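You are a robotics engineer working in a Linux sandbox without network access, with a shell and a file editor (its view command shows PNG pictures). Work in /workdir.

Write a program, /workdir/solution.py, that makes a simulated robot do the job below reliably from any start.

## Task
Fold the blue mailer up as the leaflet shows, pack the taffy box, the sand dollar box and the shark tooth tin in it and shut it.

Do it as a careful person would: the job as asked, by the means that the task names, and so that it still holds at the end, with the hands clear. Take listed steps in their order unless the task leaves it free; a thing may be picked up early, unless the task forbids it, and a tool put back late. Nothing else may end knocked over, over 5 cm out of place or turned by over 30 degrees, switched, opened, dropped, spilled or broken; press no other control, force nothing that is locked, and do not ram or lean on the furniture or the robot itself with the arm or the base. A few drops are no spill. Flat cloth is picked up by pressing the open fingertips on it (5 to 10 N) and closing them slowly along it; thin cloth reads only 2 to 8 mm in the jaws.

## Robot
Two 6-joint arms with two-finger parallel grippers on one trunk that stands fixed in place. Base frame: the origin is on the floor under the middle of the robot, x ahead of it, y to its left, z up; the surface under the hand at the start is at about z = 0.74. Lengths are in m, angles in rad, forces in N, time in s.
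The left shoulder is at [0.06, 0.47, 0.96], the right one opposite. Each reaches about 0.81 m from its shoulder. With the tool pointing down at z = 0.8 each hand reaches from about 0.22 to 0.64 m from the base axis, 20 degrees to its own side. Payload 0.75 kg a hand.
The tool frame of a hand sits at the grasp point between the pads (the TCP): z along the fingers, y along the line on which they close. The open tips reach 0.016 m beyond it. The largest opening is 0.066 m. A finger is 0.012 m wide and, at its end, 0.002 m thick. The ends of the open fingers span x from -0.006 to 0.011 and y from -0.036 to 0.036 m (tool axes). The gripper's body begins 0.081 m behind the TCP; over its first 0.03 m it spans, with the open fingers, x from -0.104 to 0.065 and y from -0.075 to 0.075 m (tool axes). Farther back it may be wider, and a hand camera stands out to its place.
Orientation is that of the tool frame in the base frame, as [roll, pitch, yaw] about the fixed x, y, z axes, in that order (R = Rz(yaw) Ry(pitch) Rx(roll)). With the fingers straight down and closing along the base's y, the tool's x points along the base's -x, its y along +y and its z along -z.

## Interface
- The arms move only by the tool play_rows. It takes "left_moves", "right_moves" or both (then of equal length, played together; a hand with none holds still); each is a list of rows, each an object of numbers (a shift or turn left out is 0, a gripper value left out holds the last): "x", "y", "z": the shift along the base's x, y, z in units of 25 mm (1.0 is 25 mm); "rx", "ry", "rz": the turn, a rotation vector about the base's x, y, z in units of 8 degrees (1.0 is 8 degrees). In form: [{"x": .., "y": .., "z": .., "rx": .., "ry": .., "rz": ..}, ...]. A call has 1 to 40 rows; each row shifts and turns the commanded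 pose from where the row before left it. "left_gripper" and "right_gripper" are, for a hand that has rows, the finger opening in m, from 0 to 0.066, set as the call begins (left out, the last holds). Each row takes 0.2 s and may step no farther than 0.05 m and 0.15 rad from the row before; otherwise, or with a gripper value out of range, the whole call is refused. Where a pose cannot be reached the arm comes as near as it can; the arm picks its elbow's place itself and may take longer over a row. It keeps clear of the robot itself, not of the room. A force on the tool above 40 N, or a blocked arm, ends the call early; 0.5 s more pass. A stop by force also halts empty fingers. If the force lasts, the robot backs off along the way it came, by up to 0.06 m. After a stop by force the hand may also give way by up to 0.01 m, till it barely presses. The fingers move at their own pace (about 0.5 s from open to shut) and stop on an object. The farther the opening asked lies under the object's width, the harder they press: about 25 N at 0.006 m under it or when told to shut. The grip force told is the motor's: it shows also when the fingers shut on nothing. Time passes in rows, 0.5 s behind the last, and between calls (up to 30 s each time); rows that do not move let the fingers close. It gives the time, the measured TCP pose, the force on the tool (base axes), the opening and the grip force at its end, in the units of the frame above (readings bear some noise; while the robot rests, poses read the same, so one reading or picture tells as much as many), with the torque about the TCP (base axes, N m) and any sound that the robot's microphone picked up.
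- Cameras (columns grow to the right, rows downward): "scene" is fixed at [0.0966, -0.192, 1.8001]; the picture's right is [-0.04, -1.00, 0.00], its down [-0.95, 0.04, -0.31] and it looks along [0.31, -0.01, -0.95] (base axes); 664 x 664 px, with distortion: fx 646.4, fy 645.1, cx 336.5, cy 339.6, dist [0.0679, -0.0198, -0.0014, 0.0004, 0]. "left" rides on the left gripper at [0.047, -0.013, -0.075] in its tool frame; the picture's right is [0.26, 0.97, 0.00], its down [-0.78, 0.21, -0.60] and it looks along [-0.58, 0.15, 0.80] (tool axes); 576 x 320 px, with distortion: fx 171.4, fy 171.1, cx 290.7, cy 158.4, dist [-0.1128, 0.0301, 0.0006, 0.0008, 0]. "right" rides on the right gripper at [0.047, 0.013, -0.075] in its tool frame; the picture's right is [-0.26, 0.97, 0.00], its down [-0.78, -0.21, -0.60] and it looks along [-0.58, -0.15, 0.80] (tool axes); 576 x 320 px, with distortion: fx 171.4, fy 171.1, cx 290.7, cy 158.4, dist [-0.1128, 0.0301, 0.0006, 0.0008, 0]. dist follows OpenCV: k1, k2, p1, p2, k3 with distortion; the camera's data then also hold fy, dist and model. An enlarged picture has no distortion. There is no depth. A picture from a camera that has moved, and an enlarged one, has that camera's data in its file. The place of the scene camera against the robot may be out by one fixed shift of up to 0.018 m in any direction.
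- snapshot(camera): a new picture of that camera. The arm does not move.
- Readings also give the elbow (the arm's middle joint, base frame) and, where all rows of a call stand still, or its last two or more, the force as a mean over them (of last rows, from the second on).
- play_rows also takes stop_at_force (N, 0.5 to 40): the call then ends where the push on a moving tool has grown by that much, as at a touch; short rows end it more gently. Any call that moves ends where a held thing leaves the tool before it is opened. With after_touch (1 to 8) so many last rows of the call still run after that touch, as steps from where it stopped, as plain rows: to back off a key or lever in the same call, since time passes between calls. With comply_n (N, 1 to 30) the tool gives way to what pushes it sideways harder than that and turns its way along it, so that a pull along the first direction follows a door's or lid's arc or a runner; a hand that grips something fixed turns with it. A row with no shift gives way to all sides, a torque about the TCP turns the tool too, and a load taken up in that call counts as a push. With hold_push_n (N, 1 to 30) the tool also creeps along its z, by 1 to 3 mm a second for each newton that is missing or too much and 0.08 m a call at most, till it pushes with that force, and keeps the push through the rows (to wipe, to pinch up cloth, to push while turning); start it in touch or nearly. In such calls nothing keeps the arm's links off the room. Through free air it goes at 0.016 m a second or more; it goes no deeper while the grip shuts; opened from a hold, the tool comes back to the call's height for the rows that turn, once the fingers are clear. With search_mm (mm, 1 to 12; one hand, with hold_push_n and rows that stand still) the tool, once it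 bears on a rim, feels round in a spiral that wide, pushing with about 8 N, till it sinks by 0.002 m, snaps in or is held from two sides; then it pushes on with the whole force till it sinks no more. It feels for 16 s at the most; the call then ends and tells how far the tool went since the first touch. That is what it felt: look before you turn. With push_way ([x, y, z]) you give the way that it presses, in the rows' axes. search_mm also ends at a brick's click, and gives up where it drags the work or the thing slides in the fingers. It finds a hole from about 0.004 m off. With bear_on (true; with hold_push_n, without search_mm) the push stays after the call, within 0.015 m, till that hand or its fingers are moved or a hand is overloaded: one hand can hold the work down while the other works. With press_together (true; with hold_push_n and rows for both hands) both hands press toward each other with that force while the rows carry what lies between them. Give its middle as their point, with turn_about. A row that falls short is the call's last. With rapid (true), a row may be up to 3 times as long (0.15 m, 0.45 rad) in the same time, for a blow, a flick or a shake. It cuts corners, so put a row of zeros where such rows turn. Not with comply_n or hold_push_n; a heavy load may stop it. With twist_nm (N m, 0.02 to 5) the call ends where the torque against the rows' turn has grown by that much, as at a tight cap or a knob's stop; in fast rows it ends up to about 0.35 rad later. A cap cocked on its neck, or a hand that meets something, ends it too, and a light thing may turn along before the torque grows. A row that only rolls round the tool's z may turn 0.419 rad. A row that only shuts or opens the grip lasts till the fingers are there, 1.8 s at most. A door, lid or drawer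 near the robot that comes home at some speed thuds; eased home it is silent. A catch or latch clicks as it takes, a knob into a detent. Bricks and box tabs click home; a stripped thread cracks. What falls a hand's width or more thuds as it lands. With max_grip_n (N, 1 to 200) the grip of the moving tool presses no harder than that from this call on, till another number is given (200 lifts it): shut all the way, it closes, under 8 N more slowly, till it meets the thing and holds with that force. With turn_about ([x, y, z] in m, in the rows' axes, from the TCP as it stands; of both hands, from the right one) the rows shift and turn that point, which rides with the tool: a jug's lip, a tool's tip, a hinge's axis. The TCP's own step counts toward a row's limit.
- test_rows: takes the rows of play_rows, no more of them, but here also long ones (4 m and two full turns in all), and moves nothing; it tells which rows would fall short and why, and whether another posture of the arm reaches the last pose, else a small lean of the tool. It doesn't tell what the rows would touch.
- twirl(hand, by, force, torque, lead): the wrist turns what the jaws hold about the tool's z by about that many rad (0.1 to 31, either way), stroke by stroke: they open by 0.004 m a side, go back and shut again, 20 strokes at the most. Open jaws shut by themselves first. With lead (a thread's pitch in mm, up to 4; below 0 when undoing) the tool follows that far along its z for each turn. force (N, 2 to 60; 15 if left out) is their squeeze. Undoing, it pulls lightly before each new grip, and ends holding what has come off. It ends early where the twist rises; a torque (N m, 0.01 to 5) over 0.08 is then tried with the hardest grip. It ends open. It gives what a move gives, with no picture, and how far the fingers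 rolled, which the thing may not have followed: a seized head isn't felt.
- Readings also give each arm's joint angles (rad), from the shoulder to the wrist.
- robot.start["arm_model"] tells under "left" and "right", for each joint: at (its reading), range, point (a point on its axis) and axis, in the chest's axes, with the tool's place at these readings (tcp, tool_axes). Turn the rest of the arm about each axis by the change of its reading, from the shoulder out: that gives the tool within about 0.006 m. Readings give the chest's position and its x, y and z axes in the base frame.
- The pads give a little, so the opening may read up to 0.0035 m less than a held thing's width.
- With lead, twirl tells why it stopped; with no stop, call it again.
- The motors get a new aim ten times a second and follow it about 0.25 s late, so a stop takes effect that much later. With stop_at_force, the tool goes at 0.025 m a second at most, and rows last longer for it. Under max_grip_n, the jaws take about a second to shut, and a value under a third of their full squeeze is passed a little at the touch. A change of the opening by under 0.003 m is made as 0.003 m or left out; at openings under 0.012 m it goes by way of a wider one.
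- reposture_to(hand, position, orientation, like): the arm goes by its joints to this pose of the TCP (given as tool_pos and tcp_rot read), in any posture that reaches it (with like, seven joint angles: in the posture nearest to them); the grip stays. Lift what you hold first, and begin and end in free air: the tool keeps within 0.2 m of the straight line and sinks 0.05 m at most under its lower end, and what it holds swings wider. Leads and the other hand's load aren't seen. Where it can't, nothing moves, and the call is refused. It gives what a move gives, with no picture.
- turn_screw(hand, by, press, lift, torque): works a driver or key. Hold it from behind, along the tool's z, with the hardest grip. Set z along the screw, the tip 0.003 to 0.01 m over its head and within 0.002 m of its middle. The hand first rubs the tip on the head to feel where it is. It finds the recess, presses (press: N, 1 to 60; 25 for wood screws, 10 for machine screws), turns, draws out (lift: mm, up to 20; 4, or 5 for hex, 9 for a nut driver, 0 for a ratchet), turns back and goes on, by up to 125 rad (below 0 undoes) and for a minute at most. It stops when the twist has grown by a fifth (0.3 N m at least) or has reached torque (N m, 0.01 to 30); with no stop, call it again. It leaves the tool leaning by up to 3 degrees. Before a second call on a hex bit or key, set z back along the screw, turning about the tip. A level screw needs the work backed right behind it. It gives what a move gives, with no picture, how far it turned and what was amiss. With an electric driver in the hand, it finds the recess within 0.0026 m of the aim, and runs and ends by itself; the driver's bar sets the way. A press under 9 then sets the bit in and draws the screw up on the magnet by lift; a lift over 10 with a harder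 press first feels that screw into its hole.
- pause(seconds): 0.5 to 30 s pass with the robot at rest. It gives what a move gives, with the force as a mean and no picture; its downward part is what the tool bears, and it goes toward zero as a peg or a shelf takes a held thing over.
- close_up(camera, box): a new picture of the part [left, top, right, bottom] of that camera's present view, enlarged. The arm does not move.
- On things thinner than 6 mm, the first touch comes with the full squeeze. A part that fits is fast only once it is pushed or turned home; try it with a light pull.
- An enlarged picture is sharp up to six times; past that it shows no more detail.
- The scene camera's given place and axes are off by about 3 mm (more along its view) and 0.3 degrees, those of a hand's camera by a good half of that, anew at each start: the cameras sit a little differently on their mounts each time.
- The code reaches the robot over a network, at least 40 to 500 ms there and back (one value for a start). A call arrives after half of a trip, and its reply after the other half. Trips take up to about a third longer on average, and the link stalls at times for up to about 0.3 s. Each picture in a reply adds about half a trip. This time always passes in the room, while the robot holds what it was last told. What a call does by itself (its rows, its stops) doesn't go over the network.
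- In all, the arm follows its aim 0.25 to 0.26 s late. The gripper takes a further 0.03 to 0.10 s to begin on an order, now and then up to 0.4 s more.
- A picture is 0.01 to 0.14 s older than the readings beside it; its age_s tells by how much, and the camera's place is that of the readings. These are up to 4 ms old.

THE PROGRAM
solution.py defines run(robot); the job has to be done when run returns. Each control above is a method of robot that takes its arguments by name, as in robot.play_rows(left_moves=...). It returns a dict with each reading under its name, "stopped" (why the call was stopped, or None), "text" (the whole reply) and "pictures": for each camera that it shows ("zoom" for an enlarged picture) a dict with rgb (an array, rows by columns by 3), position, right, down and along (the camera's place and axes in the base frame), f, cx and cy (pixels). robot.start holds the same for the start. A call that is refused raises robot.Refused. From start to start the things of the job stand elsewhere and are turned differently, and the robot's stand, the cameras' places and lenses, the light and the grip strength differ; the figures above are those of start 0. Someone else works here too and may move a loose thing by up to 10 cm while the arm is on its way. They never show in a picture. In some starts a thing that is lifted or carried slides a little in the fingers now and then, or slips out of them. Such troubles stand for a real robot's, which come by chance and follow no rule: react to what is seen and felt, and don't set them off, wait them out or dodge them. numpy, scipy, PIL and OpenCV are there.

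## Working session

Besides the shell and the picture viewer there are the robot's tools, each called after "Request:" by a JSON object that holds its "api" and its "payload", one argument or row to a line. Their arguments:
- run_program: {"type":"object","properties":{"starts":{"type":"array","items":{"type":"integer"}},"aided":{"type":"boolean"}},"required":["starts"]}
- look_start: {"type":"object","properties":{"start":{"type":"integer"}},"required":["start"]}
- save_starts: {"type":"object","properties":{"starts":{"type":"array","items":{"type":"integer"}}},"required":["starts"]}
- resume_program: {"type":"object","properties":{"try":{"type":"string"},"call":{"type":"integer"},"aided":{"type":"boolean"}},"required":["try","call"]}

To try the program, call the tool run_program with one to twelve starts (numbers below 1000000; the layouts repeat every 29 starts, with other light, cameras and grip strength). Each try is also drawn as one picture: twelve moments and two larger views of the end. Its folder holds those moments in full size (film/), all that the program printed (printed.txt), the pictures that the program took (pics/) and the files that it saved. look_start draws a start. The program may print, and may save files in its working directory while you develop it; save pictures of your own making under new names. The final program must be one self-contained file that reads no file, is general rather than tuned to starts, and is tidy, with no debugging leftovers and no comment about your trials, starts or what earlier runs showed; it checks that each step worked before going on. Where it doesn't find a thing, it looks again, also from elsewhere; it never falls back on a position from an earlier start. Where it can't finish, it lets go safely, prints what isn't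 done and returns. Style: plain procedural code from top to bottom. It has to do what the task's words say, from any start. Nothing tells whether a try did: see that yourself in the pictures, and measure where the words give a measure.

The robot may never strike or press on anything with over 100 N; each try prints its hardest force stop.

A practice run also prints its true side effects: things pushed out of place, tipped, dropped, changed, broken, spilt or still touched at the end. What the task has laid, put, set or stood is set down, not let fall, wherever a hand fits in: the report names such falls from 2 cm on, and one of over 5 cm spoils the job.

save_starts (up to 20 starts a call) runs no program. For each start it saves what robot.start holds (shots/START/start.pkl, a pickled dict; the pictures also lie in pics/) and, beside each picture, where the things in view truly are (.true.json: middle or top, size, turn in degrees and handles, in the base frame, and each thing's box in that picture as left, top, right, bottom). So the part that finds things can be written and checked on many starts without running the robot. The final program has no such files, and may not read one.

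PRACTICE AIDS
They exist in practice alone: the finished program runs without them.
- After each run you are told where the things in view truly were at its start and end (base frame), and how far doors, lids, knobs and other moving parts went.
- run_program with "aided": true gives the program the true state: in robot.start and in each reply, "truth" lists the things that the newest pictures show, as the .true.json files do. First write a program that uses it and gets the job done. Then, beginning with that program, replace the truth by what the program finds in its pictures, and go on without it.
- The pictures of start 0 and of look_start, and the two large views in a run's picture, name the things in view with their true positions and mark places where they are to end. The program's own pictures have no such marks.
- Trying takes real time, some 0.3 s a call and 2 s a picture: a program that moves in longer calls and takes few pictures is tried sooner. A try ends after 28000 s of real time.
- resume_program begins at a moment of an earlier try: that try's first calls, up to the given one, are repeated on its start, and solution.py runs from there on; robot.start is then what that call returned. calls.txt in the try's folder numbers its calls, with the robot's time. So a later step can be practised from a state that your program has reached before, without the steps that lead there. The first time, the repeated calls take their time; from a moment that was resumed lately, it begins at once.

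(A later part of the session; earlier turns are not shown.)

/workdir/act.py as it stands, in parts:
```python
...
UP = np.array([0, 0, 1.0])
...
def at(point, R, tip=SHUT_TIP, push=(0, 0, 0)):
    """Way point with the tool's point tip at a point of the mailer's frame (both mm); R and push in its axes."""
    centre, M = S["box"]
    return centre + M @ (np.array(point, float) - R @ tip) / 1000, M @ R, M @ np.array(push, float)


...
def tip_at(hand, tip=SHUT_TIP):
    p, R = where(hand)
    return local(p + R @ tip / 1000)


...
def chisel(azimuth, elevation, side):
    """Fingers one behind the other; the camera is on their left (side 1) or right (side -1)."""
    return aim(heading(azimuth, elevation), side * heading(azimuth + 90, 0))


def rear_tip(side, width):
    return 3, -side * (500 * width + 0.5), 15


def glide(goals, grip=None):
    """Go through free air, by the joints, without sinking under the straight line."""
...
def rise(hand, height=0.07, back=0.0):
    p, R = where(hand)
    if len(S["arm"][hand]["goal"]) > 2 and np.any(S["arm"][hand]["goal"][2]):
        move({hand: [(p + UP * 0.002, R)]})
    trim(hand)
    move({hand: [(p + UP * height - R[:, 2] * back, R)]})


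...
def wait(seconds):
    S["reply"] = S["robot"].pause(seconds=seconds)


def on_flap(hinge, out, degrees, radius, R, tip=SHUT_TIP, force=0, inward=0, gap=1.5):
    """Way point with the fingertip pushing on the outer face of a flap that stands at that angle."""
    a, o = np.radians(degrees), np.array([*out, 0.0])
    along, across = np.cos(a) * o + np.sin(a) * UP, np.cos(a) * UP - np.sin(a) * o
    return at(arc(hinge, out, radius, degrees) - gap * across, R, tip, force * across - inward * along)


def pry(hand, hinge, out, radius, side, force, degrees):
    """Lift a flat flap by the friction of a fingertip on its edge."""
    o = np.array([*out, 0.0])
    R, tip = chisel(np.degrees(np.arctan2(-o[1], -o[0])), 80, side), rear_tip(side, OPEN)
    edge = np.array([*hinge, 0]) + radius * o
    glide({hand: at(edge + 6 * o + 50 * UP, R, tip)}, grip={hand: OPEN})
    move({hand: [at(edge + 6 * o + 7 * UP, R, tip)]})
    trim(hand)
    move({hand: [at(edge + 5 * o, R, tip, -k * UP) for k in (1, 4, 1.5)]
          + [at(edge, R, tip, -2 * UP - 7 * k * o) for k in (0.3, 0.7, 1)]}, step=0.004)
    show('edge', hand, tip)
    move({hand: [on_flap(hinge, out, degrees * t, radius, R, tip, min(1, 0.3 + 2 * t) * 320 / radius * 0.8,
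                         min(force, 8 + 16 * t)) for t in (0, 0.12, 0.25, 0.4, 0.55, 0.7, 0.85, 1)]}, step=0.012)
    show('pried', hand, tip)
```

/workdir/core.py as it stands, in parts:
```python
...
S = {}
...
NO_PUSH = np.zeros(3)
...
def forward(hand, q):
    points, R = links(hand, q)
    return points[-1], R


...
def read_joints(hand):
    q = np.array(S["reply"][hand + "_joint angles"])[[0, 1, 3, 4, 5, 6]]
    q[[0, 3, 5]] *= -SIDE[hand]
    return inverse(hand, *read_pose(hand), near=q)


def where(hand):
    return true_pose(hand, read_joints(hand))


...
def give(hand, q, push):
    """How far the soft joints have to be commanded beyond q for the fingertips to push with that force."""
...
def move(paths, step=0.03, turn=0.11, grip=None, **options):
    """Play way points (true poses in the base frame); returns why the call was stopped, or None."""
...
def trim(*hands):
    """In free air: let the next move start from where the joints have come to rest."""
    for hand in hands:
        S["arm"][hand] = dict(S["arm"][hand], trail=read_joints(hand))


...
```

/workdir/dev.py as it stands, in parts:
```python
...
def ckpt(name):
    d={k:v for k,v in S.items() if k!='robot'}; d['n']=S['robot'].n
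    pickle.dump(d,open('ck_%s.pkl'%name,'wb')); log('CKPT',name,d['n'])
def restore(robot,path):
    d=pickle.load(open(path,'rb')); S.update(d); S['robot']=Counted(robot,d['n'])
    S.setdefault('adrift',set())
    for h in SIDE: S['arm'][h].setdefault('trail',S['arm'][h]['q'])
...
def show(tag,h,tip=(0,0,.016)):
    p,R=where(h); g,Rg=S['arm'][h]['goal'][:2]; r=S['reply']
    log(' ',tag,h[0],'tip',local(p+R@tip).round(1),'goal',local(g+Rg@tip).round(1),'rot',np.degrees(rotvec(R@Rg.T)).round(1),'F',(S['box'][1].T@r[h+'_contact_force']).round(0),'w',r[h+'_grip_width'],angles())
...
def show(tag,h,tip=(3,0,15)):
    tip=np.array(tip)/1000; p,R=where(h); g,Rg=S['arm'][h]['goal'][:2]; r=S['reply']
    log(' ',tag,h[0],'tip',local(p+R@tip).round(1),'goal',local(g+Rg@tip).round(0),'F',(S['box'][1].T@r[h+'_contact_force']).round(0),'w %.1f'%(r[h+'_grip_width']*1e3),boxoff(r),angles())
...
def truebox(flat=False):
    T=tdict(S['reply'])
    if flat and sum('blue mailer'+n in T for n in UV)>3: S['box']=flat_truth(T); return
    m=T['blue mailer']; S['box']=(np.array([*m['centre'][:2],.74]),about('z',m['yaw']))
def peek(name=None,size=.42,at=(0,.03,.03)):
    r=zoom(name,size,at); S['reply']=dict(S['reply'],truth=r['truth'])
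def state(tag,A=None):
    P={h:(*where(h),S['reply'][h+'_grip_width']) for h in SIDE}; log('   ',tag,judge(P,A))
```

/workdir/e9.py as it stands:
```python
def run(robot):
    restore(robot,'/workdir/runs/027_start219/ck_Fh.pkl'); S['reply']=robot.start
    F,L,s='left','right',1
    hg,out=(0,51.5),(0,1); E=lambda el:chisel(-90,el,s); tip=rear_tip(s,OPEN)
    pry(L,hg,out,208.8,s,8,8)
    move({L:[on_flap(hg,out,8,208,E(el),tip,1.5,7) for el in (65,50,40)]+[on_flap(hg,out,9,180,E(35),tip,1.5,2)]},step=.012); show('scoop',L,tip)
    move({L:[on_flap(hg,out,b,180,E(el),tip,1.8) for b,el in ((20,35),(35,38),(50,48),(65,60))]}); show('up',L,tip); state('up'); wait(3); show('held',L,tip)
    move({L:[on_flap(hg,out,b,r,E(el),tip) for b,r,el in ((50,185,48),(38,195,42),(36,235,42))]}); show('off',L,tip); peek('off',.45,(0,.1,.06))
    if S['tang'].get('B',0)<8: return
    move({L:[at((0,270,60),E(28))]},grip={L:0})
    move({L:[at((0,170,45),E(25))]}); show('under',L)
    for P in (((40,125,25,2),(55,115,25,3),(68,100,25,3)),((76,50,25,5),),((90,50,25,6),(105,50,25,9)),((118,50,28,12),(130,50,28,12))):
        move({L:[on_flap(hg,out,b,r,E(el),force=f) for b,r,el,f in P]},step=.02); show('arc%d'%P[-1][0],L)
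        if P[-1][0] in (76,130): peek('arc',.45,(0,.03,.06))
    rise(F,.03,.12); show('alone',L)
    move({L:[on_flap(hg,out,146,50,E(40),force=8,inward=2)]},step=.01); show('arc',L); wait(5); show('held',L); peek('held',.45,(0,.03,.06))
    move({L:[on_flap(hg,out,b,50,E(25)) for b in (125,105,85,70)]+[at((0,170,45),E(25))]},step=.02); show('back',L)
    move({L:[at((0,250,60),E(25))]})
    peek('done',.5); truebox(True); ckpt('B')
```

Request:
{"api": "resume_program", "payload": {
  "try": "027_start219",
  "call": 147,
  "aided": true
}}

```text
start 219: the program ran to its end; ended at 247 s after 9 calls; force stops 0; side effects: shore mailer is still touched; picture: runs/029_start219/film.png
truly, at the start (base frame, m): blue mailer middle [0.371, -0.011, 0.741], turned -85.0 degrees; taffy box middle [0.487, 0.23, 0.748], turned 107.0 degrees; blue mailer inside top [0.375, -0.011, 0.743], turned -85.0 degrees; sand dollar box middle [0.391, -0.309, 0.748], turned -140.0 degrees; shark tooth tin middle [0.523, -0.211, 0.748], turned 101.0 degrees; blue mailer left wall top middle [0.359, 0.138, 0.741], turned to -0.0 degrees (shut 90.0, open 0.0); blue mailer left outer wall middle [0.362, 0.106, 0.741], turned to -0.0 degrees (shut 90.0, open 0.0); blue mailer left back ear middle [0.441, 0.103, 0.741], turned to 0.0 degrees (shut 90.0, open 0.0); blue mailer left inner wall middle [0.356, 0.17, 0.741], turned to -0.0 degrees (shut 90.0, open 0.0); blue mailer left front ear middle [0.284, 0.089, 0.741], turned to -0.0 degrees (shut 90.0, open 0.0); blue mailer left lid wing middle [0.522, 0.1, 0.741], turned to 0.0 degrees (shut 90.0, open 0.0); blue mailer back wall middle [0.452, -0.004, 0.741], turned to -0.0 degrees (shut 90.0, open 0.0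); blue mailer front wall middle [0.292, -0.018, 0.741], turned to 0.0 degrees (shut 90.0, open 0.0); blue mailer lid middle [0.53, 0.002, 0.741], turned to -0.0 degrees (shut 90.0, open 0.0); blue mailer right front ear middle [0.302, -0.125, 0.741], turned to -0.0 degrees (shut 90.0, open 0.0); blue mailer right wall top middle [0.384, -0.16, 0.741], turned to -0.0 degrees (shut 90.0, open 0.0)
truly, at the end (base frame, m): blue mailer middle [0.393, 0.038, 0.741], turned -172.0 degrees; taffy box middle [0.42, 0.422, 0.748], turned 90.0 degrees; blue mailer inside top [0.394, 0.034, 0.743], turned -172.0 degrees; sand dollar box middle [0.343, -0.431, 0.748], turned -180.0 degrees; shark tooth tin middle [0.459, -0.432, 0.748], turned 75.0 degrees; blue mailer front wall middle [0.386, 0.092, 0.77], turned to 83.7 degrees (shut 90.0, open 0.0); blue mailer back wall middle [0.404, -0.042, 0.742], turned to 0.2 degrees (shut 90.0, open 0.0); blue mailer left outer wall middle [0.51, 0.054, 0.742], turned to 0.1 degrees (shut 90.0, open 0.0); blue mailer left front ear middle [0.492, 0.109, 0.769], turned to -7.3 degrees (shut 90.0, open 0.0); blue mailer right outer wall middle [0.277, 0.022, 0.742], turned to 0.1 degrees (shut 90.0, open 0.0); blue mailer right front ear middle [0.279, 0.08, 0.769], turned to -7.3 degrees (shut 90.0, open 0.0); blue mailer left back ear middle [0.51, -0.026, 0.742], turned to 0.0 degrees (shut 90.0, open 0.0); blue mailer right back ear middle [0.298, -0.055, 0.742], turned to 0.0 degrees (shut 90.0, open 0.0); blue mailer left wall top middle [0.542, 0.058, 0.742], turned to 0.2 degrees (shut 90.0, open 0.0); blue mailer right wall top middle [0.245, 0.017, 0.742], turned to 0.2 degrees (shut 90.0, open 0.0); blue mailer lid middle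 [0.415, -0.12, 0.742], turned to -0.3 degrees (shut 90.0, open 0.0)
truly, parts that move: blue mailer left wall top turns from 90 (shut) to 0 (open) degrees: -0 at the start, -0 to 0.2 on the way, 0.2 at the end; blue mailer left outer wall turns from 90 (shut) to 0 (open) degrees: -0 at the start, -0 to 0.1 on the way, 0.1 at the end; blue mailer left back ear turns from 90 (shut) to 0 (open) degrees: 0 at the start, 0 to 0 on the way, 0 at the end; blue mailer left inner wall turns from 90 (shut) to 0 (open) degrees: -0 at the start, -0 to -0 on the way, -0 at the end; blue mailer left front ear turns from 90 (shut) to 0 (open) degrees: -0 at the start, -7.3 to -0 on the way, -7.3 at the end; blue mailer left lid wing turns from 90 (shut) to 0 (open) degrees: 0 at the start, 0 to 0 on the way, 0 at the end; blue mailer back wall turns from 90 (shut) to 0 (open) degrees: -0 at the start, -0 to 4.1 on the way, 0.2 at the end; blue mailer front wall turns from 90 (shut) to 0 (open) degrees: 0 at the start, 0 to 83.8 on the way, 83.7 at the end
```

```bash
cd /workdir && ./V 3 450
```

```text
  edge r tip [ -0.2 259.4   0.2] goal [  0. 260.   0.] F [ 8. 10.  3.] w 65.9 box(1 -1 1 y0 t0) F=84 lFE=-7.3 rFE=-7.3
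  pried r tip [ -0.5 256.9  29. ] goal [ -0. 258.  29.] F [ 0.  7. -7.] w 65.9 box(1 -1 1 y0 t0) B=4.1 F=84 Lid=4.9 Tuck=1.0 lFE=-7.3 rFE=-7.3
  scoop r tip [ -0.2 226.7  30.9] goal [ -0. 230.  28.] F [8. 2. 5.] w 65.9 box(0 -2 1 y0 t0) F=84 Tuck=1.2 lFE=-7.3 rFE=-7.3
  up r tip [  4.7 125.1 165.4] goal [ -0. 129. 164.] F [10.  8. -1.] w 65.9 box(0 -2 1 y0 t0) F=84 lFE=-7.3 rFE=-7.3
    up l q=[-49  45  82 -16  39 -45] reach 0.495 low 71 xmin 327 | r q=[40 26 82 30 58 19] reach 0.493 low 227 xmin 344 | hands 45 rail/f+
  held r tip [  3.5 125.3 165.6] goal [ -0. 129. 164.] F [ 9.  5. -1.] w 65.9 box(0 -2 1 y0 t0) F=84 lFE=-7.3 rFE=-7.3
  off r tip [  0.5 244.2 138.7] goal [  0. 243. 138.] F [-12.  -4.  -4.] w 65.9 box(0 -2 1 y0 t0) F=84 lFE=-7.3 rFE=-7.3
off box d(0 -2 1) yaw 0 tilt 0 F=84 lFE=-7 rFE=-7
```

View /workdir/m0.png

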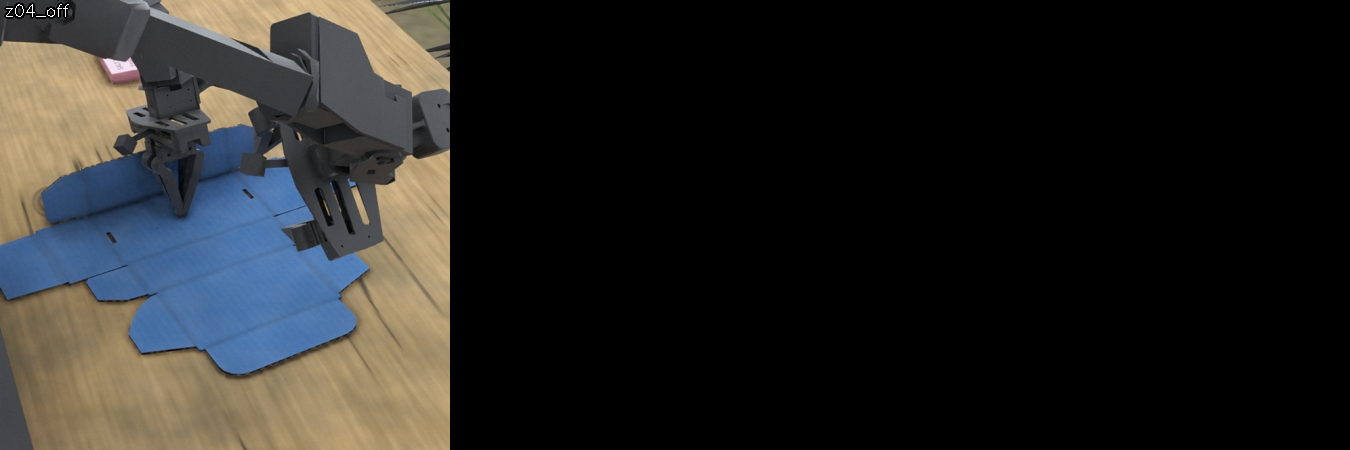

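```bash
cd /workdir && python3 - <<'EOF'
s=open('act.py').read()
a=s.index("    move({hand: [on_flap(hinge, out, degrees * t, radius, R")
s=s[:a]+'''    bow = 0.02 * (radius - 58)
    move({hand: [on_flap(hinge, out, degrees * t, radius - bow * t * t, R, tip, min(1, 0.3 + 2 * t) * 260 / radius,
                         min(force, 8 + 16 * t)) for t in (0, 0.12, 0.25, 0.4, 0.55, 0.7, 0.85, 1)]}, step=0.012)
    show('pried', hand, tip)
    wait(2)
    show('held', hand, tip)
    top = tip_at(hand, tip)
    move({hand: [at(top, R, tip), at(top + 15 * o, R, tip), at(edge + 14 * o + 25 * UP, R, tip)]})
    show('let go', hand, tip)


def slip_under(hand, hinge, out, radius, side, width, depth):
    """Slide the rear fingertip over the table under the raised edge of a flap."""
    o = np.array([*out, 0.0])
    R, tip = chisel(np.degrees(np.arctan2(-o[1], -o[0])), 45, side), rear_tip(side, width)
    edge = np.array([*hinge, 0.7]) + radius * o
    move({hand: [at(edge + 12 * o + 20 * UP, R, tip), at(edge + 9 * o + 7 * UP, R, tip)]}, grip={hand: width})
    trim(hand)
    move({hand: [at(edge + 6 * o, R, tip, -k * UP) for k in (1, 3, 1.5)]
          + [at(edge - depth * o, R, tip, -2 * UP - 3 * o), at(edge - depth * o, R, tip, -5 * o)]}, step=0.004)
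    show('under', hand, tip)
    return tip
'''
open('act.py','w').write(s)
s=open('e9.py').read()
a=s.index("    pry("); b=s.index("    move({L:[on_flap(hg,out,b,180")
s=s[:a]+"    pry(L,hg,out,208.8,s,9,25); tip=slip_under(L,hg,out,208.8,s,.036,12)\n"+s[b:]
s=s.replace("on_flap(hg,out,b,180,E(el),tip,1.8) for b,el in ((20,35),(35,38),(50,48),(65,60))","on_flap(hg,out,b,r,E(el),tip,1.8,2) for b,r,el in ((5,193,45),(12,185,40),(20,180,38),(35,180,38),(50,180,48),(65,180,60))")
open('e9.py','w').write(s)
EOF
./mk core.py dev.py see.py geo.py act.py items.py e9.py
```

```text
(no output)
```

Request:
{"api": "resume_program", "payload": {
  "try": "027_start219",
  "call": 147,
  "aided": true
}}

```text
start 219: the program ran to its end; ended at 278 s after 28 calls; force stops 0; side effects: none; picture: runs/030_start219/film.png
truly, at the start (base frame, m): blue mailer middle [0.371, -0.011, 0.741], turned -85.0 degrees; taffy box middle [0.487, 0.23, 0.748], turned 107.0 degrees; blue mailer inside top [0.375, -0.011, 0.743], turned -85.0 degrees; sand dollar box middle [0.391, -0.309, 0.748], turned -140.0 degrees; shark tooth tin middle [0.523, -0.211, 0.748], turned 101.0 degrees; blue mailer left wall top middle [0.359, 0.138, 0.741], turned to -0.0 degrees (shut 90.0, open 0.0); blue mailer left outer wall middle [0.362, 0.106, 0.741], turned to -0.0 degrees (shut 90.0, open 0.0); blue mailer left back ear middle [0.441, 0.103, 0.741], turned to 0.0 degrees (shut 90.0, open 0.0); blue mailer left inner wall middle [0.356, 0.17, 0.741], turned to -0.0 degrees (shut 90.0, open 0.0); blue mailer left front ear middle [0.284, 0.089, 0.741], turned to -0.0 degrees (shut 90.0, open 0.0); blue mailer left lid wing middle [0.522, 0.1, 0.741], turned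 to 0.0 degrees (shut 90.0, open 0.0); blue mailer back wall middle [0.452, -0.004, 0.741], turned to -0.0 degrees (shut 90.0, open 0.0); blue mailer front wall middle [0.292, -0.018, 0.741], turned to 0.0 degrees (shut 90.0, open 0.0); blue mailer lid middle [0.53, 0.002, 0.741], turned to -0.0 degrees (shut 90.0, open 0.0); blue mailer right front ear middle [0.302, -0.125, 0.741], turned to -0.0 degrees (shut 90.0, open 0.0); blue mailer right wall top middle [0.384, -0.16, 0.741], turned to -0.0 degrees (shut 90.0, open 0.0)
truly, at the end (base frame, m): blue mailer middle [0.383, 0.134, 0.741], turned -173.0 degrees; taffy box middle [0.42, 0.422, 0.748], turned 90.0 degrees; blue mailer inside top [0.383, 0.13, 0.743], turned -173.0 degrees; sand dollar box middle [0.343, -0.431, 0.748], turned -180.0 degrees; shark tooth tin middle [0.459, -0.432, 0.748], turned 75.0 degrees; blue mailer lid middle [0.4, 0.006, 0.816], turned to -10.8 degrees (shut 90.0, open 0.0); blue mailer tuck flap middle [0.407, -0.052, 0.863], turned to 1.1 degrees (shut 90.0, open 0.0); blue mailer back wall middle [0.392, 0.064, 0.763], turned to 48.9 degrees (shut 90.0, open 0.0); blue mailer right lid wing middle [0.302, -0.007, 0.816], turned to 0.0 degrees (shut 90.0, open 0.0); blue mailer left lid wing middle [0.497, 0.019, 0.816], turned to 0.0 degrees (shut 90.0, open 0.0); blue mailer front wall middle [0.376, 0.189, 0.77], turned to 83.2 degrees (shut 90.0, open 0.0); blue mailer right back ear middle [0.285, 0.051, 0.762], turned to 0.0 degrees (shut 90.0, open 0.0); blue mailer left back ear middle [0.498, 0.079, 0.762], turned to 0.1 degrees (shut 90.0, open 0.0); blue mailer right front ear middle [0.269, 0.177, 0.769], turned to -7.2 degrees (shut 90.0, open 0.0); blue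 mailer right outer wall middle [0.266, 0.119, 0.742], turned to 0.1 degrees (shut 90.0, open 0.0); blue mailer left outer wall middle [0.499, 0.15, 0.742], turned to 0.2 degrees (shut 90.0, open 0.0)
truly, parts that move: blue mailer left wall top turns from 90 (shut) to 0 (open) degrees: -0 at the start, -0 to 0.2 on the way, 0.2 at the end; blue mailer left outer wall turns from 90 (shut) to 0 (open) degrees: -0 at the start, -0 to 0.3 on the way, 0.2 at the end; blue mailer left back ear turns from 90 (shut) to 0 (open) degrees: 0 at the start, 0 to 0.1 on the way, 0.1 at the end; blue mailer left inner wall turns from 90 (shut) to 0 (open) degrees: -0 at the start, -0 to -0 on the way, -0 at the end; blue mailer left front ear turns from 90 (shut) to 0 (open) degrees: -0 at the start, -7.3 to -0 on the way, -7.3 at the end; blue mailer left lid wing turns from 90 (shut) to 0 (open) degrees: 0 at the start, 0 to 0 on the way, 0 at the end; blue mailer back wall turns from 90 (shut) to 0 (open) degrees: -0 at the start, -0 to 107.9 on the way, 48.9 at the end; blue mailer front wall turns from 90 (shut) to 0 (open) degrees: 0 at the start, 0 to 83.8 on the way, 83.2 at the end
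```

```bash
cd /workdir && ./V 3 450
```

```text
  edge r tip [  0.2 258.7   0.4] goal [  0. 260.   0.] F [5. 9. 4.] w 65.9 box(1 -1 1 y0 t0) F=84 lFE=-7.3 rFE=-7.3
  pried r tip [ -0.4 237.8  86.6] goal [  0. 239.  87.] F [-1.  7. -5.] w 65.9 box(0 -2 1 y0 t0) B=11 F=84 Lid=16 Tuck=6.6 lFE=-7.3 rFE=-7.3
  held r tip [ -0.6 237.   87.7] goal [  0. 239.  87.] F [-2.  5. -4.] w 65.9 box(0 -2 1 y0 t0) B=11 F=84 Lid=17 Tuck=6.6 lFE=-7.3 rFE=-7.3
  let go r tip [  0.2 274.5  26.4] goal [ -0. 274.  25.] F [-2. -0.  4.] w 65.9 box(0 -2 1 y0 t0) F=84 Lid=1.8 lFE=-7.3 rFE=-7.3
  under r tip [  0.2 243.7   3.3] goal [ -0. 248.   1.] F [5. 3. 1.] w 36.2 box(0 -2 1 y0 t0) F=84 Lid=4.6 lFE=-7.3 rFE=-7.3
  up r tip [  2.3 128.4 162.2] goal [  0. 129. 164.] F [10.  8. -1.] w 36.2 box(0 -2 1 y0 t0) B=53 F=84 Lid=16 Tuck=3.1 lFE=-7.3 rFE=-7.3
    up l q=[-49  45  82 -16  39 -45] reach 0.495 low 71 xmin 327 | r q=[38 26 85 31 58 17] reach 0.486 low 217 xmin 349 | hands 59 rail/f+
  held r tip [  2.1 128.  162.1] goal [  0. 129. 164.] F [ 9.  6. -0.] w 36.2 box(0 -2 1 y0 t0) B=53 F=84 Lid=16 Tuck=3.1 lFE=-7.3 rFE=-7.3
  off r tip [  1.2 244.3 137.5] goal [ -0. 243. 138.] F [-10.  -2.  -5.] w 36.0 box(0 -2 1 y0 t0) B=24 F=84 Lid=4.5 Tuck=1.4 lFE=-7.3 rFE=-7.3
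off box d(0 -2 1) yaw 0 tilt 0 B=24 F=84 Lid=4 Tuck=1 lFE=-7 rFE=-7
  under r tip [  0.6 170.8  44.8] goal [ -0. 170.  45.] F [8. 3. 7.] w 0.0 box(0 -2 1 y0 t0) B=26 F=84 Lid=4.7 Tuck=1.4 lFE=-7.3 rFE=-7.3
  arc68 r tip [ 0.4 90.1 94.8] goal [-0. 90. 94.] F [9. 7. 5.] w 0.0 box(0 -2 1 y0 t0) B=63 F=84 Lid=10 Tuck=1.3 lFE=-7.3 rFE=-7.3
  arc76 r tip [-0.7 61.5 57.1] goal [ 0. 65. 50.] F [10.  9.  9.] w 0.0 box(0 -2 1 y0 t0) B=78 F=84 Lid=5.0 Tuck=1.3 lFE=-7.3
arc box d(0 -2 1) yaw 0 tilt 0 B=79 F=84 Lid=5 Tuck=1 lFE=-7
  arc105 r tip [-0.9 38.6 57.5] goal [ 0. 40. 50.] F [11. 17. 13.] w 0.0 box(0 -2 1 y0 t0) B=101 F=84 Lid=-21 Tuck=1.3 lFE=-7.3
  arc130 r tip [-11.4  39.5  30.5] goal [ 0. 21. 41.] F [ 9. 21. 10.] w 0.0 box(0 -3 1 y0 t0) B=108 F=84 Lid=-34 lFE=-7.3 rFE=-7.3
arc box d(0 -3 1) yaw 0 tilt 0 B=108 F=84 Lid=-34 lFE=-7 rFE=-7
  alone r tip [20.8  9.6 29.3] goal [ 0. 21. 41.] F [7. 6. 4.] w 0.0 box(-0 -69 8 y-4 t7) B=61 F=83 Lid=-8.8 Tuck=1.1
  arc r tip [10.6 12.3 14.7] goal [-0. 11. 31.] F [ 1.  1. -6.] w 0.0 box(-2 -97 5 y-1 t3) B=61 F=83 Lid=-8.8 Tuck=1.1
  held r tip [ 9.2 11.3 17.2] goal [-0. 11. 31.] F [-1. -1. -5.] w 0.0 box(-2 -98 5 y-1 t4) B=60 F=83 Lid=-8.9 Tuck=1.1
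held box d(-2 -98 5) yaw -1 tilt 4 B=60 F=83 Lid=-9 Tuck=1
  back r tip [ -0.  171.4  43.5] goal [ -0. 170.  45.] F [ -8.  -2. -11.] w 0.0 box(-2 -98 1 y-1 t0) B=49 F=83 Lid=-11 Tuck=1.1 lFE=-7.3 rFE=-7.2
done box d(-2 -98 1) yaw -1 tilt 0 B=49 F=83 Lid=-11 Tuck=1 lFE=-7 rFE=-7
CKPT B 175
```

```bash
cd /workdir && python3 - <<'EOF'
s=open('act.py').read()
s=s.replace("def pry(",'''def shortfall(hand):
    """How far the fingertips rest from their way point, and the further push that would bring them there."""
    p, R = S["arm"][hand]["goal"][:2]
    now, Q = where(hand)
    miss = p + 0.015 * R[:, 2] - now - 0.015 * Q[:, 2]
    q = read_joints(hand)
    soft = [forward(hand, q + give(hand, q, f)) for f in (NO_PUSH, *np.eye(3))]
    soft = np.array([p + 0.015 * R[:, 2] for p, R in soft])
    return miss, np.linalg.solve((soft[1:] - soft[0]).T + 0.0004 * np.eye(3), miss)


def follow(hand, path, limit=24, extra=NO_PUSH, within=0.003):
    """Go from way point to way point against a load; returns the push that it took beyond the foreseen."""
    for p, R, push in path:
        for _ in range(3):
            total = push + extra
            total = total * min(1, limit / max(np.linalg.norm(total), 0.1))
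            if move({hand: [(p, R, total)]}, step=0.015):
                return None
            miss, more = shortfall(hand)
            extra = total - push + 0.8 * more
            show('   fol %s'%(S['box'][1].T@total).round(0), hand)
            if np.linalg.norm(miss) < within:
                break
    return extra


def pry(''')
open('act.py','w').write(s)
s=open('e9.py').read()
a=s.index("    for P in (((40")
s=s[:a]+'''    move({L:[on_flap(hg,out,b,r,E(25),force=f) for b,r,f in ((40,125,2),(55,115,3),(68,100,3),(76,50,5))]},step=.02); ckpt('B76')
    e=follow(L,[on_flap(hg,out,b,50,E(27),force=f) for b,f in ((85,6),(95,11),(105,15),(114,17),(122,17),(129,17))]); peek('arc',.45,(0,.03,.06))
    p,R=where(F)
    move({F:[(p+.002*UP,R),(p+.02*UP-.07*R[:,2],R),(p+.03*UP-.14*R[:,2]+S['box'][1]@(0,-.04,0),R)],L:[on_flap(hg,out,b,50,E(27),force=f,inward=2) for b,f in ((130,16),(133,11),(135,7))]}); show('alone',L)
    follow(L,[on_flap(hg,out,b,50,E(el),force=f,inward=2) for b,el,f in ((140,35,7),(145,40,9))]); wait(5); show('held',L); peek('held',.45,(0,.03,.06))
    move({L:[on_flap(hg,out,b,50,E(25)) for b in (125,105,85,70)]+[at((0,170,45),E(25))]},step=.02); show('back',L)
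    move({L:[at((0,250,60),E(25))]})
    peek('done',.5); truebox(True); ckpt('B')
'''
s=s.replace("; peek('off',.45,(0,.1,.06))\n    if S['tang'].get('B',0)<8: return","").replace("; state('up')","")
open('e9.py','w').write(s)
EOF
./mk core.py dev.py see.py geo.py act.py items.py e9.py
```

```text
(no output)
```

Request:
{"api": "resume_program", "payload": {
  "try": "027_start219",
  "call": 147,
  "aided": true
}}

```text
start 219: the program ran to its end; ended at 293 s after 44 calls; force stops 0; side effects: none; picture: runs/031_start219/film.png
truly, at the start (base frame, m): blue mailer middle [0.371, -0.011, 0.741], turned -85.0 degrees; taffy box middle [0.487, 0.23, 0.748], turned 107.0 degrees; blue mailer inside top [0.375, -0.011, 0.743], turned -85.0 degrees; sand dollar box middle [0.391, -0.309, 0.748], turned -140.0 degrees; shark tooth tin middle [0.523, -0.211, 0.748], turned 101.0 degrees; blue mailer left wall top middle [0.359, 0.138, 0.741], turned to -0.0 degrees (shut 90.0, open 0.0); blue mailer left outer wall middle [0.362, 0.106, 0.741], turned to -0.0 degrees (shut 90.0, open 0.0); blue mailer left back ear middle [0.441, 0.103, 0.741], turned to 0.0 degrees (shut 90.0, open 0.0); blue mailer left inner wall middle [0.356, 0.17, 0.741], turned to -0.0 degrees (shut 90.0, open 0.0); blue mailer left front ear middle [0.284, 0.089, 0.741], turned to -0.0 degrees (shut 90.0, open 0.0); blue mailer left lid wing middle [0.522, 0.1, 0.741], turned to 0.0 degrees (shut 90.0, open 0.0); blue mailer back wall middle [0.452, -0.004, 0.741], turned to -0.0 degrees (shut 90.0, open 0.0); blue mailer front wall middle [0.292, -0.018, 0.741], turned to 0.0 degrees (shut 90.0, open 0.0); blue mailer lid middle [0.53, 0.002, 0.741],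 turned to -0.0 degrees (shut 90.0, open 0.0); blue mailer right front ear middle [0.302, -0.125, 0.741], turned to -0.0 degrees (shut 90.0, open 0.0); blue mailer right wall top middle [0.384, -0.16, 0.741], turned to -0.0 degrees (shut 90.0, open 0.0)
truly, at the end (base frame, m): blue mailer middle [0.386, 0.114, 0.742], turned -172.0 degrees; taffy box middle [0.42, 0.422, 0.748], turned 90.0 degrees; blue mailer inside top [0.387, 0.11, 0.743], turned -172.0 degrees; sand dollar box middle [0.343, -0.431, 0.748], turned -180.0 degrees; shark tooth tin middle [0.459, -0.432, 0.748], turned 75.0 degrees; blue mailer lid middle [0.4, 0.011, 0.832], turned to -29.3 degrees (shut 90.0, open 0.0); blue mailer front wall middle [0.378, 0.169, 0.77], turned to 83.3 degrees (shut 90.0, open 0.0); blue mailer back wall middle [0.394, 0.055, 0.769], turned to 73.2 degrees (shut 90.0, open 0.0); blue mailer tuck flap middle [0.408, -0.043, 0.884], turned to -0.7 degrees (shut 90.0, open 0.0); blue mailer right lid wing middle [0.303, -0.003, 0.832], turned to -0.0 degrees (shut 90.0, open 0.0); blue mailer left lid wing middle [0.498, 0.024, 0.832], turned to 0.0 degrees (shut 90.0, open 0.0); blue mailer right front ear middle [0.272, 0.156, 0.769], turned to -7.2 degrees (shut 90.0, open 0.0); blue mailer right back ear middle [0.288, 0.04, 0.768], turned to -1.2 degrees (shut 90.0, open 0.0); blue mailer left back ear middle [0.501, 0.07, 0.768], turned to -1.2 degrees (shut 90.0, open 0.0); blue mailer right outer wall middle [0.27, 0.098, 0.742], turned to 0.0 degrees (shut 90.0, open 0.0); blue mailer left outer wall middle [0.502, 0.13, 0.742], turned to -0.0 degrees (shut 90.0, open 0.0)
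truly, parts that move: blue mailer left wall top turns from 90 (shut) to 0 (open) degrees: -0 at the start, -0 to 0.2 on the way, 0.2 at the end; blue mailer left outer wall turns from 90 (shut) to 0 (open) degrees: -0 at the start, -0 to 0.1 on the way, -0 at the end; blue mailer left back ear turns from 90 (shut) to 0 (open) degrees: 0 at the start, -3.1 to 0 on the way, -1.2 at the end; blue mailer left inner wall turns from 90 (shut) to 0 (open) degrees: -0 at the start, -0 to -0 on the way, -0 at the end; blue mailer left front ear turns from 90 (shut) to 0 (open) degrees: -0 at the start, -7.3 to -0 on the way, -7.2 at the end; blue mailer left lid wing turns from 90 (shut) to 0 (open) degrees: 0 at the start, 0 to 0 on the way, 0 at the end; blue mailer back wall turns from 90 (shut) to 0 (open) degrees: -0 at the start, -0 to 137 on the way, 73.2 at the end; blue mailer front wall turns from 90 (shut) to 0 (open) degrees: 0 at the start, 0 to 83.8 on the way, 83.3 at the end
```

```bash
cd /workdir && ./V 3 450 | sed 's/lFE=-7.3//; s/rFE=-7.3//'
```

```text
  edge r tip [  0.  259.1   0.3] goal [  0. 260.   0.] F [11. 11.  3.] w 65.9 box(1 -1 1 y0 t0) F=84  
  pried r tip [ -0.9 237.7  87.1] goal [  0. 239.  87.] F [ 0.  7. -6.] w 65.9 box(0 -2 1 y0 t0) B=11 F=84 Lid=17 Tuck=6.5  
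  held r tip [ -0.7 236.6  88.2] goal [  0. 239.  87.] F [-1.  7. -5.] w 65.9 box(0 -2 1 y0 t0) B=11 F=84 Lid=17 Tuck=6.5  
  let go r tip [ -0.2 274.4  26.3] goal [ -0. 274.  25.] F [-2. -1.  5.] w 65.9 box(0 -2 1 y0 t0) F=84 Lid=2.2  
  under r tip [  0.6 243.6   3. ] goal [ -0. 248.   1.] F [5. 3. 0.] w 36.2 box(0 -2 1 y0 t0) F=84 Lid=4.8  
  up r tip [  3.  127.2 163. ] goal [  0. 129. 164.] F [11.  8. -1.] w 36.2 box(0 -2 1 y0 t0) B=53 F=84 Lid=17 Tuck=3.1  
  held r tip [  2.6 127.1 162.6] goal [  0. 129. 164.] F [10.  7. -0.] w 36.2 box(0 -2 1 y0 t0) B=53 F=84 Lid=16 Tuck=3.1  
  off r tip [  0.6 243.7 138.3] goal [ -0. 243. 138.] F [-11.  -3.  -5.] w 36.0 box(0 -2 1 y0 t0) B=24 F=84 Lid=4.8 Tuck=1.4  
  under r tip [  0.9 170.5  45.3] goal [ -0. 170.  45.] F [8. 3. 5.] w 0.0 box(0 -2 1 y0 t0) B=26 F=84 Lid=5.1 Tuck=1.4  
CKPT B76 161
     fol [ 0. -6.  1.] r tip [-1.  53.7 58.1] goal [-0. 57. 51.] F [ 1.  4. -4.] w 0.0 box(0 -2 1 y0 t0) B=86 F=84 Lid=5.3 Tuck=1.3 
     fol [ 0. -5. -2.] r tip [-1.  54.  56.7] goal [-0. 57. 51.] F [-1.  2.  2.] w 0.0 box(0 -2 1 y0 t0) B=86 F=84 Lid=5.3 Tuck=1.3 
     fol [ 0. -4. -3.] r tip [ 4.  57.  45.6] goal [-0. 57. 51.] F [-2.  2.  3.] w 0.0 box(0 -2 1 y0 t0) B=82 F=84 Lid=5.3  
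     fol [ 0. -9. -3.] r tip [ 3.  48.3 48.5] goal [-0. 49. 51.] F [ 8. 12.  6.] w 0.0 box(0 -2 1 y0 t0) B=92 F=84 Lid=-1.4  
     fol [-0. -9. -2.] r tip [ 1.1 48.2 49. ] goal [-0. 49. 51.] F [3. 9. 0.] w 0.0 box(0 -2 1 y0 t0) B=92 F=84 Lid=-2.2  
     fol [ -0. -12.  -4.] r tip [-3.3 44.7 46.7] goal [-0. 40. 50.] F [ 8. 15.  6.] w 0.0 box(0 -2 1 y0 t0) B=96 F=84 Lid=-10  
     fol [  0. -13.  -3.] r tip [-3.8 44.  47.7] goal [-0. 40. 50.] F [ 5. 16.  1.] w 0.0 box(0 -2 1 y0 t0) B=97 F=84 Lid=-12  
     fol [  1. -13.  -2.] r tip [-3.6 43.1 49. ] goal [-0. 40. 50.] F [-3. 12. -5.] w 0.0 box(0 -2 1 y0 t0) B=98 F=84 Lid=-13  
     fol [  2. -15.  -4.] r tip [-1.6 36.8 46.5] goal [-0. 33. 48.] F [ 7. 20.  9.] w 0.0 box(0 -2 1 y0 t0) B=105 F=84 Lid=-29  
     fol [  2. -16.  -4.] r tip [ 4.2 28.5 47.5] goal [-0. 33. 48.] F [ 5. 16.  7.] w 0.0 box(0 -2 1 y0 t0) B=114 F=84 Lid=-45 Tuck=1.2 
     fol [  1. -15.  -4.] r tip [ 4.3 28.5 47.5] goal [-0. 33. 48.] F [ 6. 15.  5.] w 0.0 box(0 -2 1 y0 t0) B=114 F=84 Lid=-46 Tuck=1.2 
     fol [  1. -13.  -6.] r tip [ 4.3 22.7 44.4] goal [-0. 26. 45.] F [ 7. 14. 10.] w 0.0 box(0 -3 1 y0 t0) B=122 F=84 Lid=-57 Tuck=1.2 
     fol [  0. -12.  -5.] r tip [ 4.3 22.2 44.1] goal [-0. 26. 45.] F [ 9. 14.  9.] w 0.0 box(0 -3 1 y0 t0) B=123 F=84 Lid=-58 Tuck=1.2 
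     fol [  0. -10.  -5.] r tip [ 4.4 22.2 44. ] goal [-0. 26. 45.] F [ 8. 12.  8.] w 0.0 box(0 -3 1 y0 t0) B=123 F=84 Lid=-58 Tuck=1.2 
     fol [-0. -8. -6.] r tip [ 3.8 20.2 42.8] goal [-0. 21. 41.] F [14. 19. 16.] w 0.0 box(0 -3 1 y0 t0) B=125 F=84 Lid=-62 Tuck=4.4 
     fol [-2. -9. -7.] r tip [ 3.6 19.6 42.7] goal [-0. 21. 41.] F [15. 18. 16.] w 0.0 box(0 -3 1 y0 t0) B=126 F=84 Lid=-62 Tuck=5.7 
     fol [ -3. -10.  -8.] r tip [ 3.2 19.3 42.7] goal [-0. 21. 41.] F [14. 18. 16.] w 0.0 box(-1 -3 1 y0 t0) B=126 F=84 Lid=-62 Tuck=6.0 
arc box d(-1 -3 1) yaw 0 tilt 0 B=126 F=84 Lid=-62 Tuck=6 lFE=-7
  alone r tip [ 6.1 15.6 32.2] goal [-0. 17. 38.] F [ 8.  7. 10.] w 0.0 box(-1 -6 1 y-1 t0) B=136 F=84 Lid=-32 lBE=-1.8 rBE=-1.8 
     fol [ 0. -3. -7.] r tip [ 5.2 13.5 31.3] goal [-0. 14. 35.] F [ 1.  3. -0.] w 0.0 box(-1 -7 1 y-1 t0) B=137 F=84 Lid=-32 lBE=-3.0 rBE=-3.0 
     fol [-1. -3. -6.] r tip [ 4.2 13.2 32.1] goal [-0. 14. 35.] F [2. 3. 0.] w 0.0 box(-2 -8 1 y-1 t0) B=136 F=84 Lid=-32 lBE=-3.1 rBE=-3.1 
     fol [-2. -3. -5.] r tip [ 2.4 12.7 33.8] goal [-0. 14. 35.] F [ 3.  2. -1.] w 0.0 box(-5 -11 1 y-1 t0) B=132 F=84 Lid=-32 lBE=-1.3 rBE=-1.3 
     fol [-2. -3. -7.] r tip [-0.1 13.4 28.1] goal [-0. 11. 31.] F [ 1.  3. -2.] w 0.0 box(-5 -13 1 y0 t0) B=134 F=84 Lid=-31 lBE=-1.3 rBE=-1.3 
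     fol [-2. -4. -6.] r tip [-0.1 13.1 28.1] goal [-0. 11. 31.] F [ 1.  2. -3.] w 0.0 box(-5 -14 1 y-1 t0) B=134 F=84 Lid=-31 lBE=-1.3 rBE=-1.3 
     fol [-2. -4. -4.] r tip [-0.9 12.  29.5] goal [-0. 11. 31.] F [ 0.  1. -4.] w 0.0 box(-6 -17 1 y-1 t0) B=130 F=84 Lid=-31 lBE=-1.3 rBE=-1.3 rFE=-7.2
  held r tip [-0.1  9.4 31.8] goal [-0. 11. 31.] F [-0.  0. -3.] w 0.0 box(-3 -76 3 y1 t1) B=87 F=83 Lid=-29 lBE=-1.2 rBE=-1.2
held box d(-3 -76 3) yaw 1 tilt 1 B=87 F=83 Lid=-29 Tuck=-1 lBE=-1 rBE=-1
  back r tip [  0.7 171.1  43. ] goal [ -0. 170.  45.] F [-10.  -3.  -9.] w 0.0 box(-3 -78 2 y0 t0) B=73 F=83 Lid=-29 lBE=-1.2 lFE=-7.2 rBE=-1.2 rFE=-7.2
done box d(-3 -78 2) yaw 0 tilt 0 B=73 F=83 Lid=-29 Tuck=-1 lBE=-1 lFE=-7 rBE=-1 rFE=-7
CKPT B 191
```

View /workdir/m0.png

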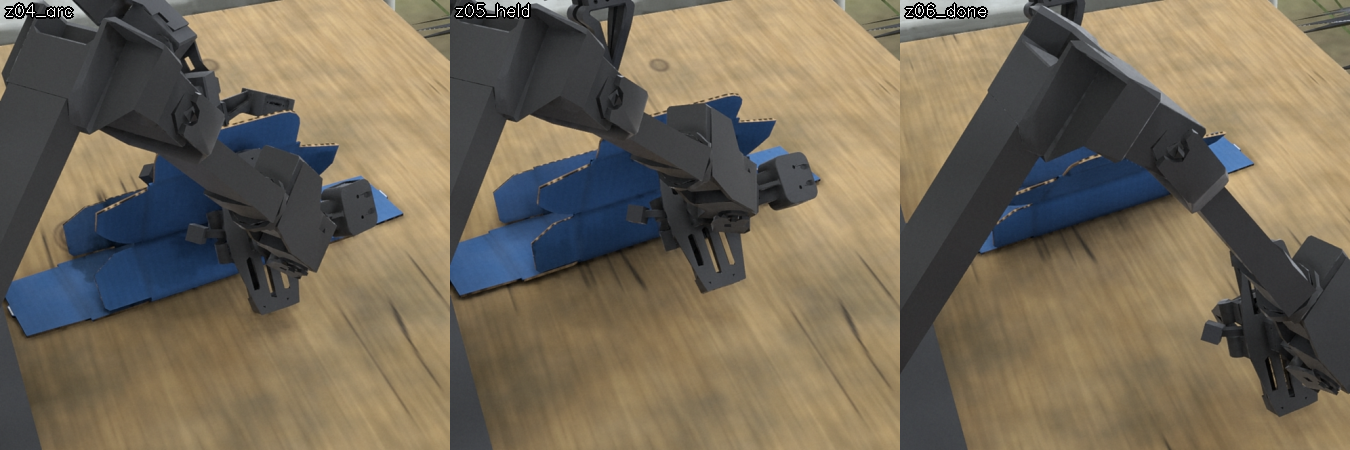

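```bash
cd /workdir && cat > e9.py <<'EOF'
def run(robot):
    restore(robot,'/workdir/runs/031_start219/ck_B76.pkl'); S['reply']=robot.start
    F,L,s='left','right',1
    hg,out=(0,51.5),(0,1); E=lambda el:chisel(-90,el,s)
    follow(L,[on_flap(hg,out,b,47,E(27),force=f) for b,f in ((90,7),(100,11),(108,14),(116,14))],within=.006); wait(2); show('held',L)
    move({L:[on_flap(hg,out,b,47,E(25)) for b in (100,80,55)]},step=.02); show('back',L)
    rise(F,.08); R=chisel(90,45,-s)
    glide({F:at((0,-85,80),R)}); move({F:[at((0,-62,8),R)]}); trim(F)
    move({F:[at((0,-57,1),R,push=(0,0,-2)),at((0,-55,1),R,push=(0,1,-4)),at((0,-55,1),R,push=(0,2,-14))]},step=.004); show('stop',F)
    move({L:[on_flap(hg,out,b,48,E(el),force=f,inward=2) for b,el,f in ((70,25,1),(80,25,4),(90,25,5),(110,25,5),(125,30,5),(138,38,5),(148,42,8))]},step=.012); show('arc',L); show('stop',F); state('')
    wait(5); show('held',L); peek('held',.45,(0,.03,.06))
    move({L:[on_flap(hg,out,b,50,E(25)) for b in (125,105,85,70)]+[at((0,170,45),E(25)),at((0,250,60),E(25))]},step=.02); show('back',L)
    rise(F,.06,.05)
    peek('done',.5); truebox(True); ckpt('B')
EOF
./mk core.py dev.py see.py geo.py act.py items.py e9.py
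```

```text
(no output)
```

Request:
{"api": "resume_program", "payload": {
  "try": "031_start219",
  "call": 161,
  "aided": true
}}

```text
start 219: the program ran to its end; ended at 295 s after 22 calls; force stops 0; side effects: none; picture: runs/032_start219/film.png
truly, at the start (base frame, m): blue mailer middle [0.371, -0.011, 0.741], turned -85.0 degrees; taffy box middle [0.487, 0.23, 0.748], turned 107.0 degrees; blue mailer inside top [0.375, -0.011, 0.743], turned -85.0 degrees; sand dollar box middle [0.391, -0.309, 0.748], turned -140.0 degrees; shark tooth tin middle [0.523, -0.211, 0.748], turned 101.0 degrees; blue mailer left wall top middle [0.359, 0.138, 0.741], turned to -0.0 degrees (shut 90.0, open 0.0); blue mailer left outer wall middle [0.362, 0.106, 0.741], turned to -0.0 degrees (shut 90.0, open 0.0); blue mailer left back ear middle [0.441, 0.103, 0.741], turned to 0.0 degrees (shut 90.0, open 0.0); blue mailer left inner wall middle [0.356, 0.17, 0.741], turned to -0.0 degrees (shut 90.0, open 0.0); blue mailer left front ear middle [0.284, 0.089, 0.741], turned to -0.0 degrees (shut 90.0, open 0.0); blue mailer left lid wing middle [0.522, 0.1, 0.741], turned to 0.0 degrees (shut 90.0, open 0.0); blue mailer back wall middle [0.452, -0.004, 0.741], turned to -0.0 degrees (shut 90.0, open 0.0); blue mailer front wall middle [0.292, -0.018, 0.741], turned to 0.0 degrees (shut 90.0, open 0.0); blue mailer lid middle [0.53, 0.002, 0.741], turned to -0.0 degrees (shut 90.0, open 0.0); blue mailer right front ear middle [0.302, -0.125, 0.741], turned to -0.0 degrees (shut 90.0, open 0.0); blue mailer right wall top middle [0.384, -0.16, 0.741], turned to -0.0 degrees (shut 90.0, open 0.0)
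truly, at the end (base frame, m): blue mailer middle [0.395, 0.037, 0.741], turned -170.0 degrees; taffy box middle [0.42, 0.422, 0.748], turned 90.0 degrees; blue mailer inside top [0.396, 0.033, 0.743], turned -170.0 degrees; sand dollar box middle [0.343, -0.431, 0.748], turned -180.0 degrees; shark tooth tin middle [0.459, -0.432, 0.748], turned 75.0 degrees; blue mailer front wall middle [0.386, 0.091, 0.77], turned to 83.5 degrees (shut 90.0, open 0.0); blue mailer tuck flap middle [0.426, -0.139, 0.87], turned to 1.1 degrees (shut 90.0, open 0.0); blue mailer lid middle [0.416, -0.082, 0.822], turned to -18.1 degrees (shut 90.0, open 0.0); blue mailer right front ear middle [0.28, 0.075, 0.769], turned to -7.2 degrees (shut 90.0, open 0.0); blue mailer right lid wing middle [0.319, -0.099, 0.822], turned to -0.0 degrees (shut 90.0, open 0.0); blue mailer left lid wing middle [0.513, -0.066, 0.822], turned to 0.0 degrees (shut 90.0, open 0.0); blue mailer left outer wall middle [0.511, 0.057, 0.742], turned to 0.1 degrees (shut 90.0, open 0.0); blue mailer back wall middle [0.407, -0.029, 0.766], turned to 57.6 degrees (shut 90.0, open 0.0); blue mailer right outer wall middle [0.279, 0.017, 0.742], turned to 0.0 degrees (shut 90.0, open 0.0); blue mailer left wall top middle [0.543, 0.063, 0.742], turned to 0.2 degrees (shut 90.0, open 0.0); blue mailer left back ear middle [0.512, -0.01, 0.765], turned to 0.0 degrees (shut 90.0, open 0.0)
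truly, parts that move: blue mailer left wall top turns from 90 (shut) to 0 (open) degrees: -0 at the start, -0 to 0.2 on the way, 0.2 at the end; blue mailer left outer wall turns from 90 (shut) to 0 (open) degrees: -0 at the start, -0 to 0.1 on the way, 0.1 at the end; blue mailer left back ear turns from 90 (shut) to 0 (open) degrees: 0 at the start, 0 to 0 on the way, 0 at the end; blue mailer left inner wall turns from 90 (shut) to 0 (open) degrees: -0 at the start, -0 to -0 on the way, -0 at the end; blue mailer left front ear turns from 90 (shut) to 0 (open) degrees: -0 at the start, -7.3 to -0 on the way, -7.2 at the end; blue mailer left lid wing turns from 90 (shut) to 0 (open) degrees: 0 at the start, 0 to 0 on the way, 0 at the end; blue mailer back wall turns from 90 (shut) to 0 (open) degrees: -0 at the start, -0 to 114.4 on the way, 57.6 at the end; blue mailer front wall turns from 90 (shut) to 0 (open) degrees: 0 at the start, 0 to 98.4 on the way, 83.5 at the end
```

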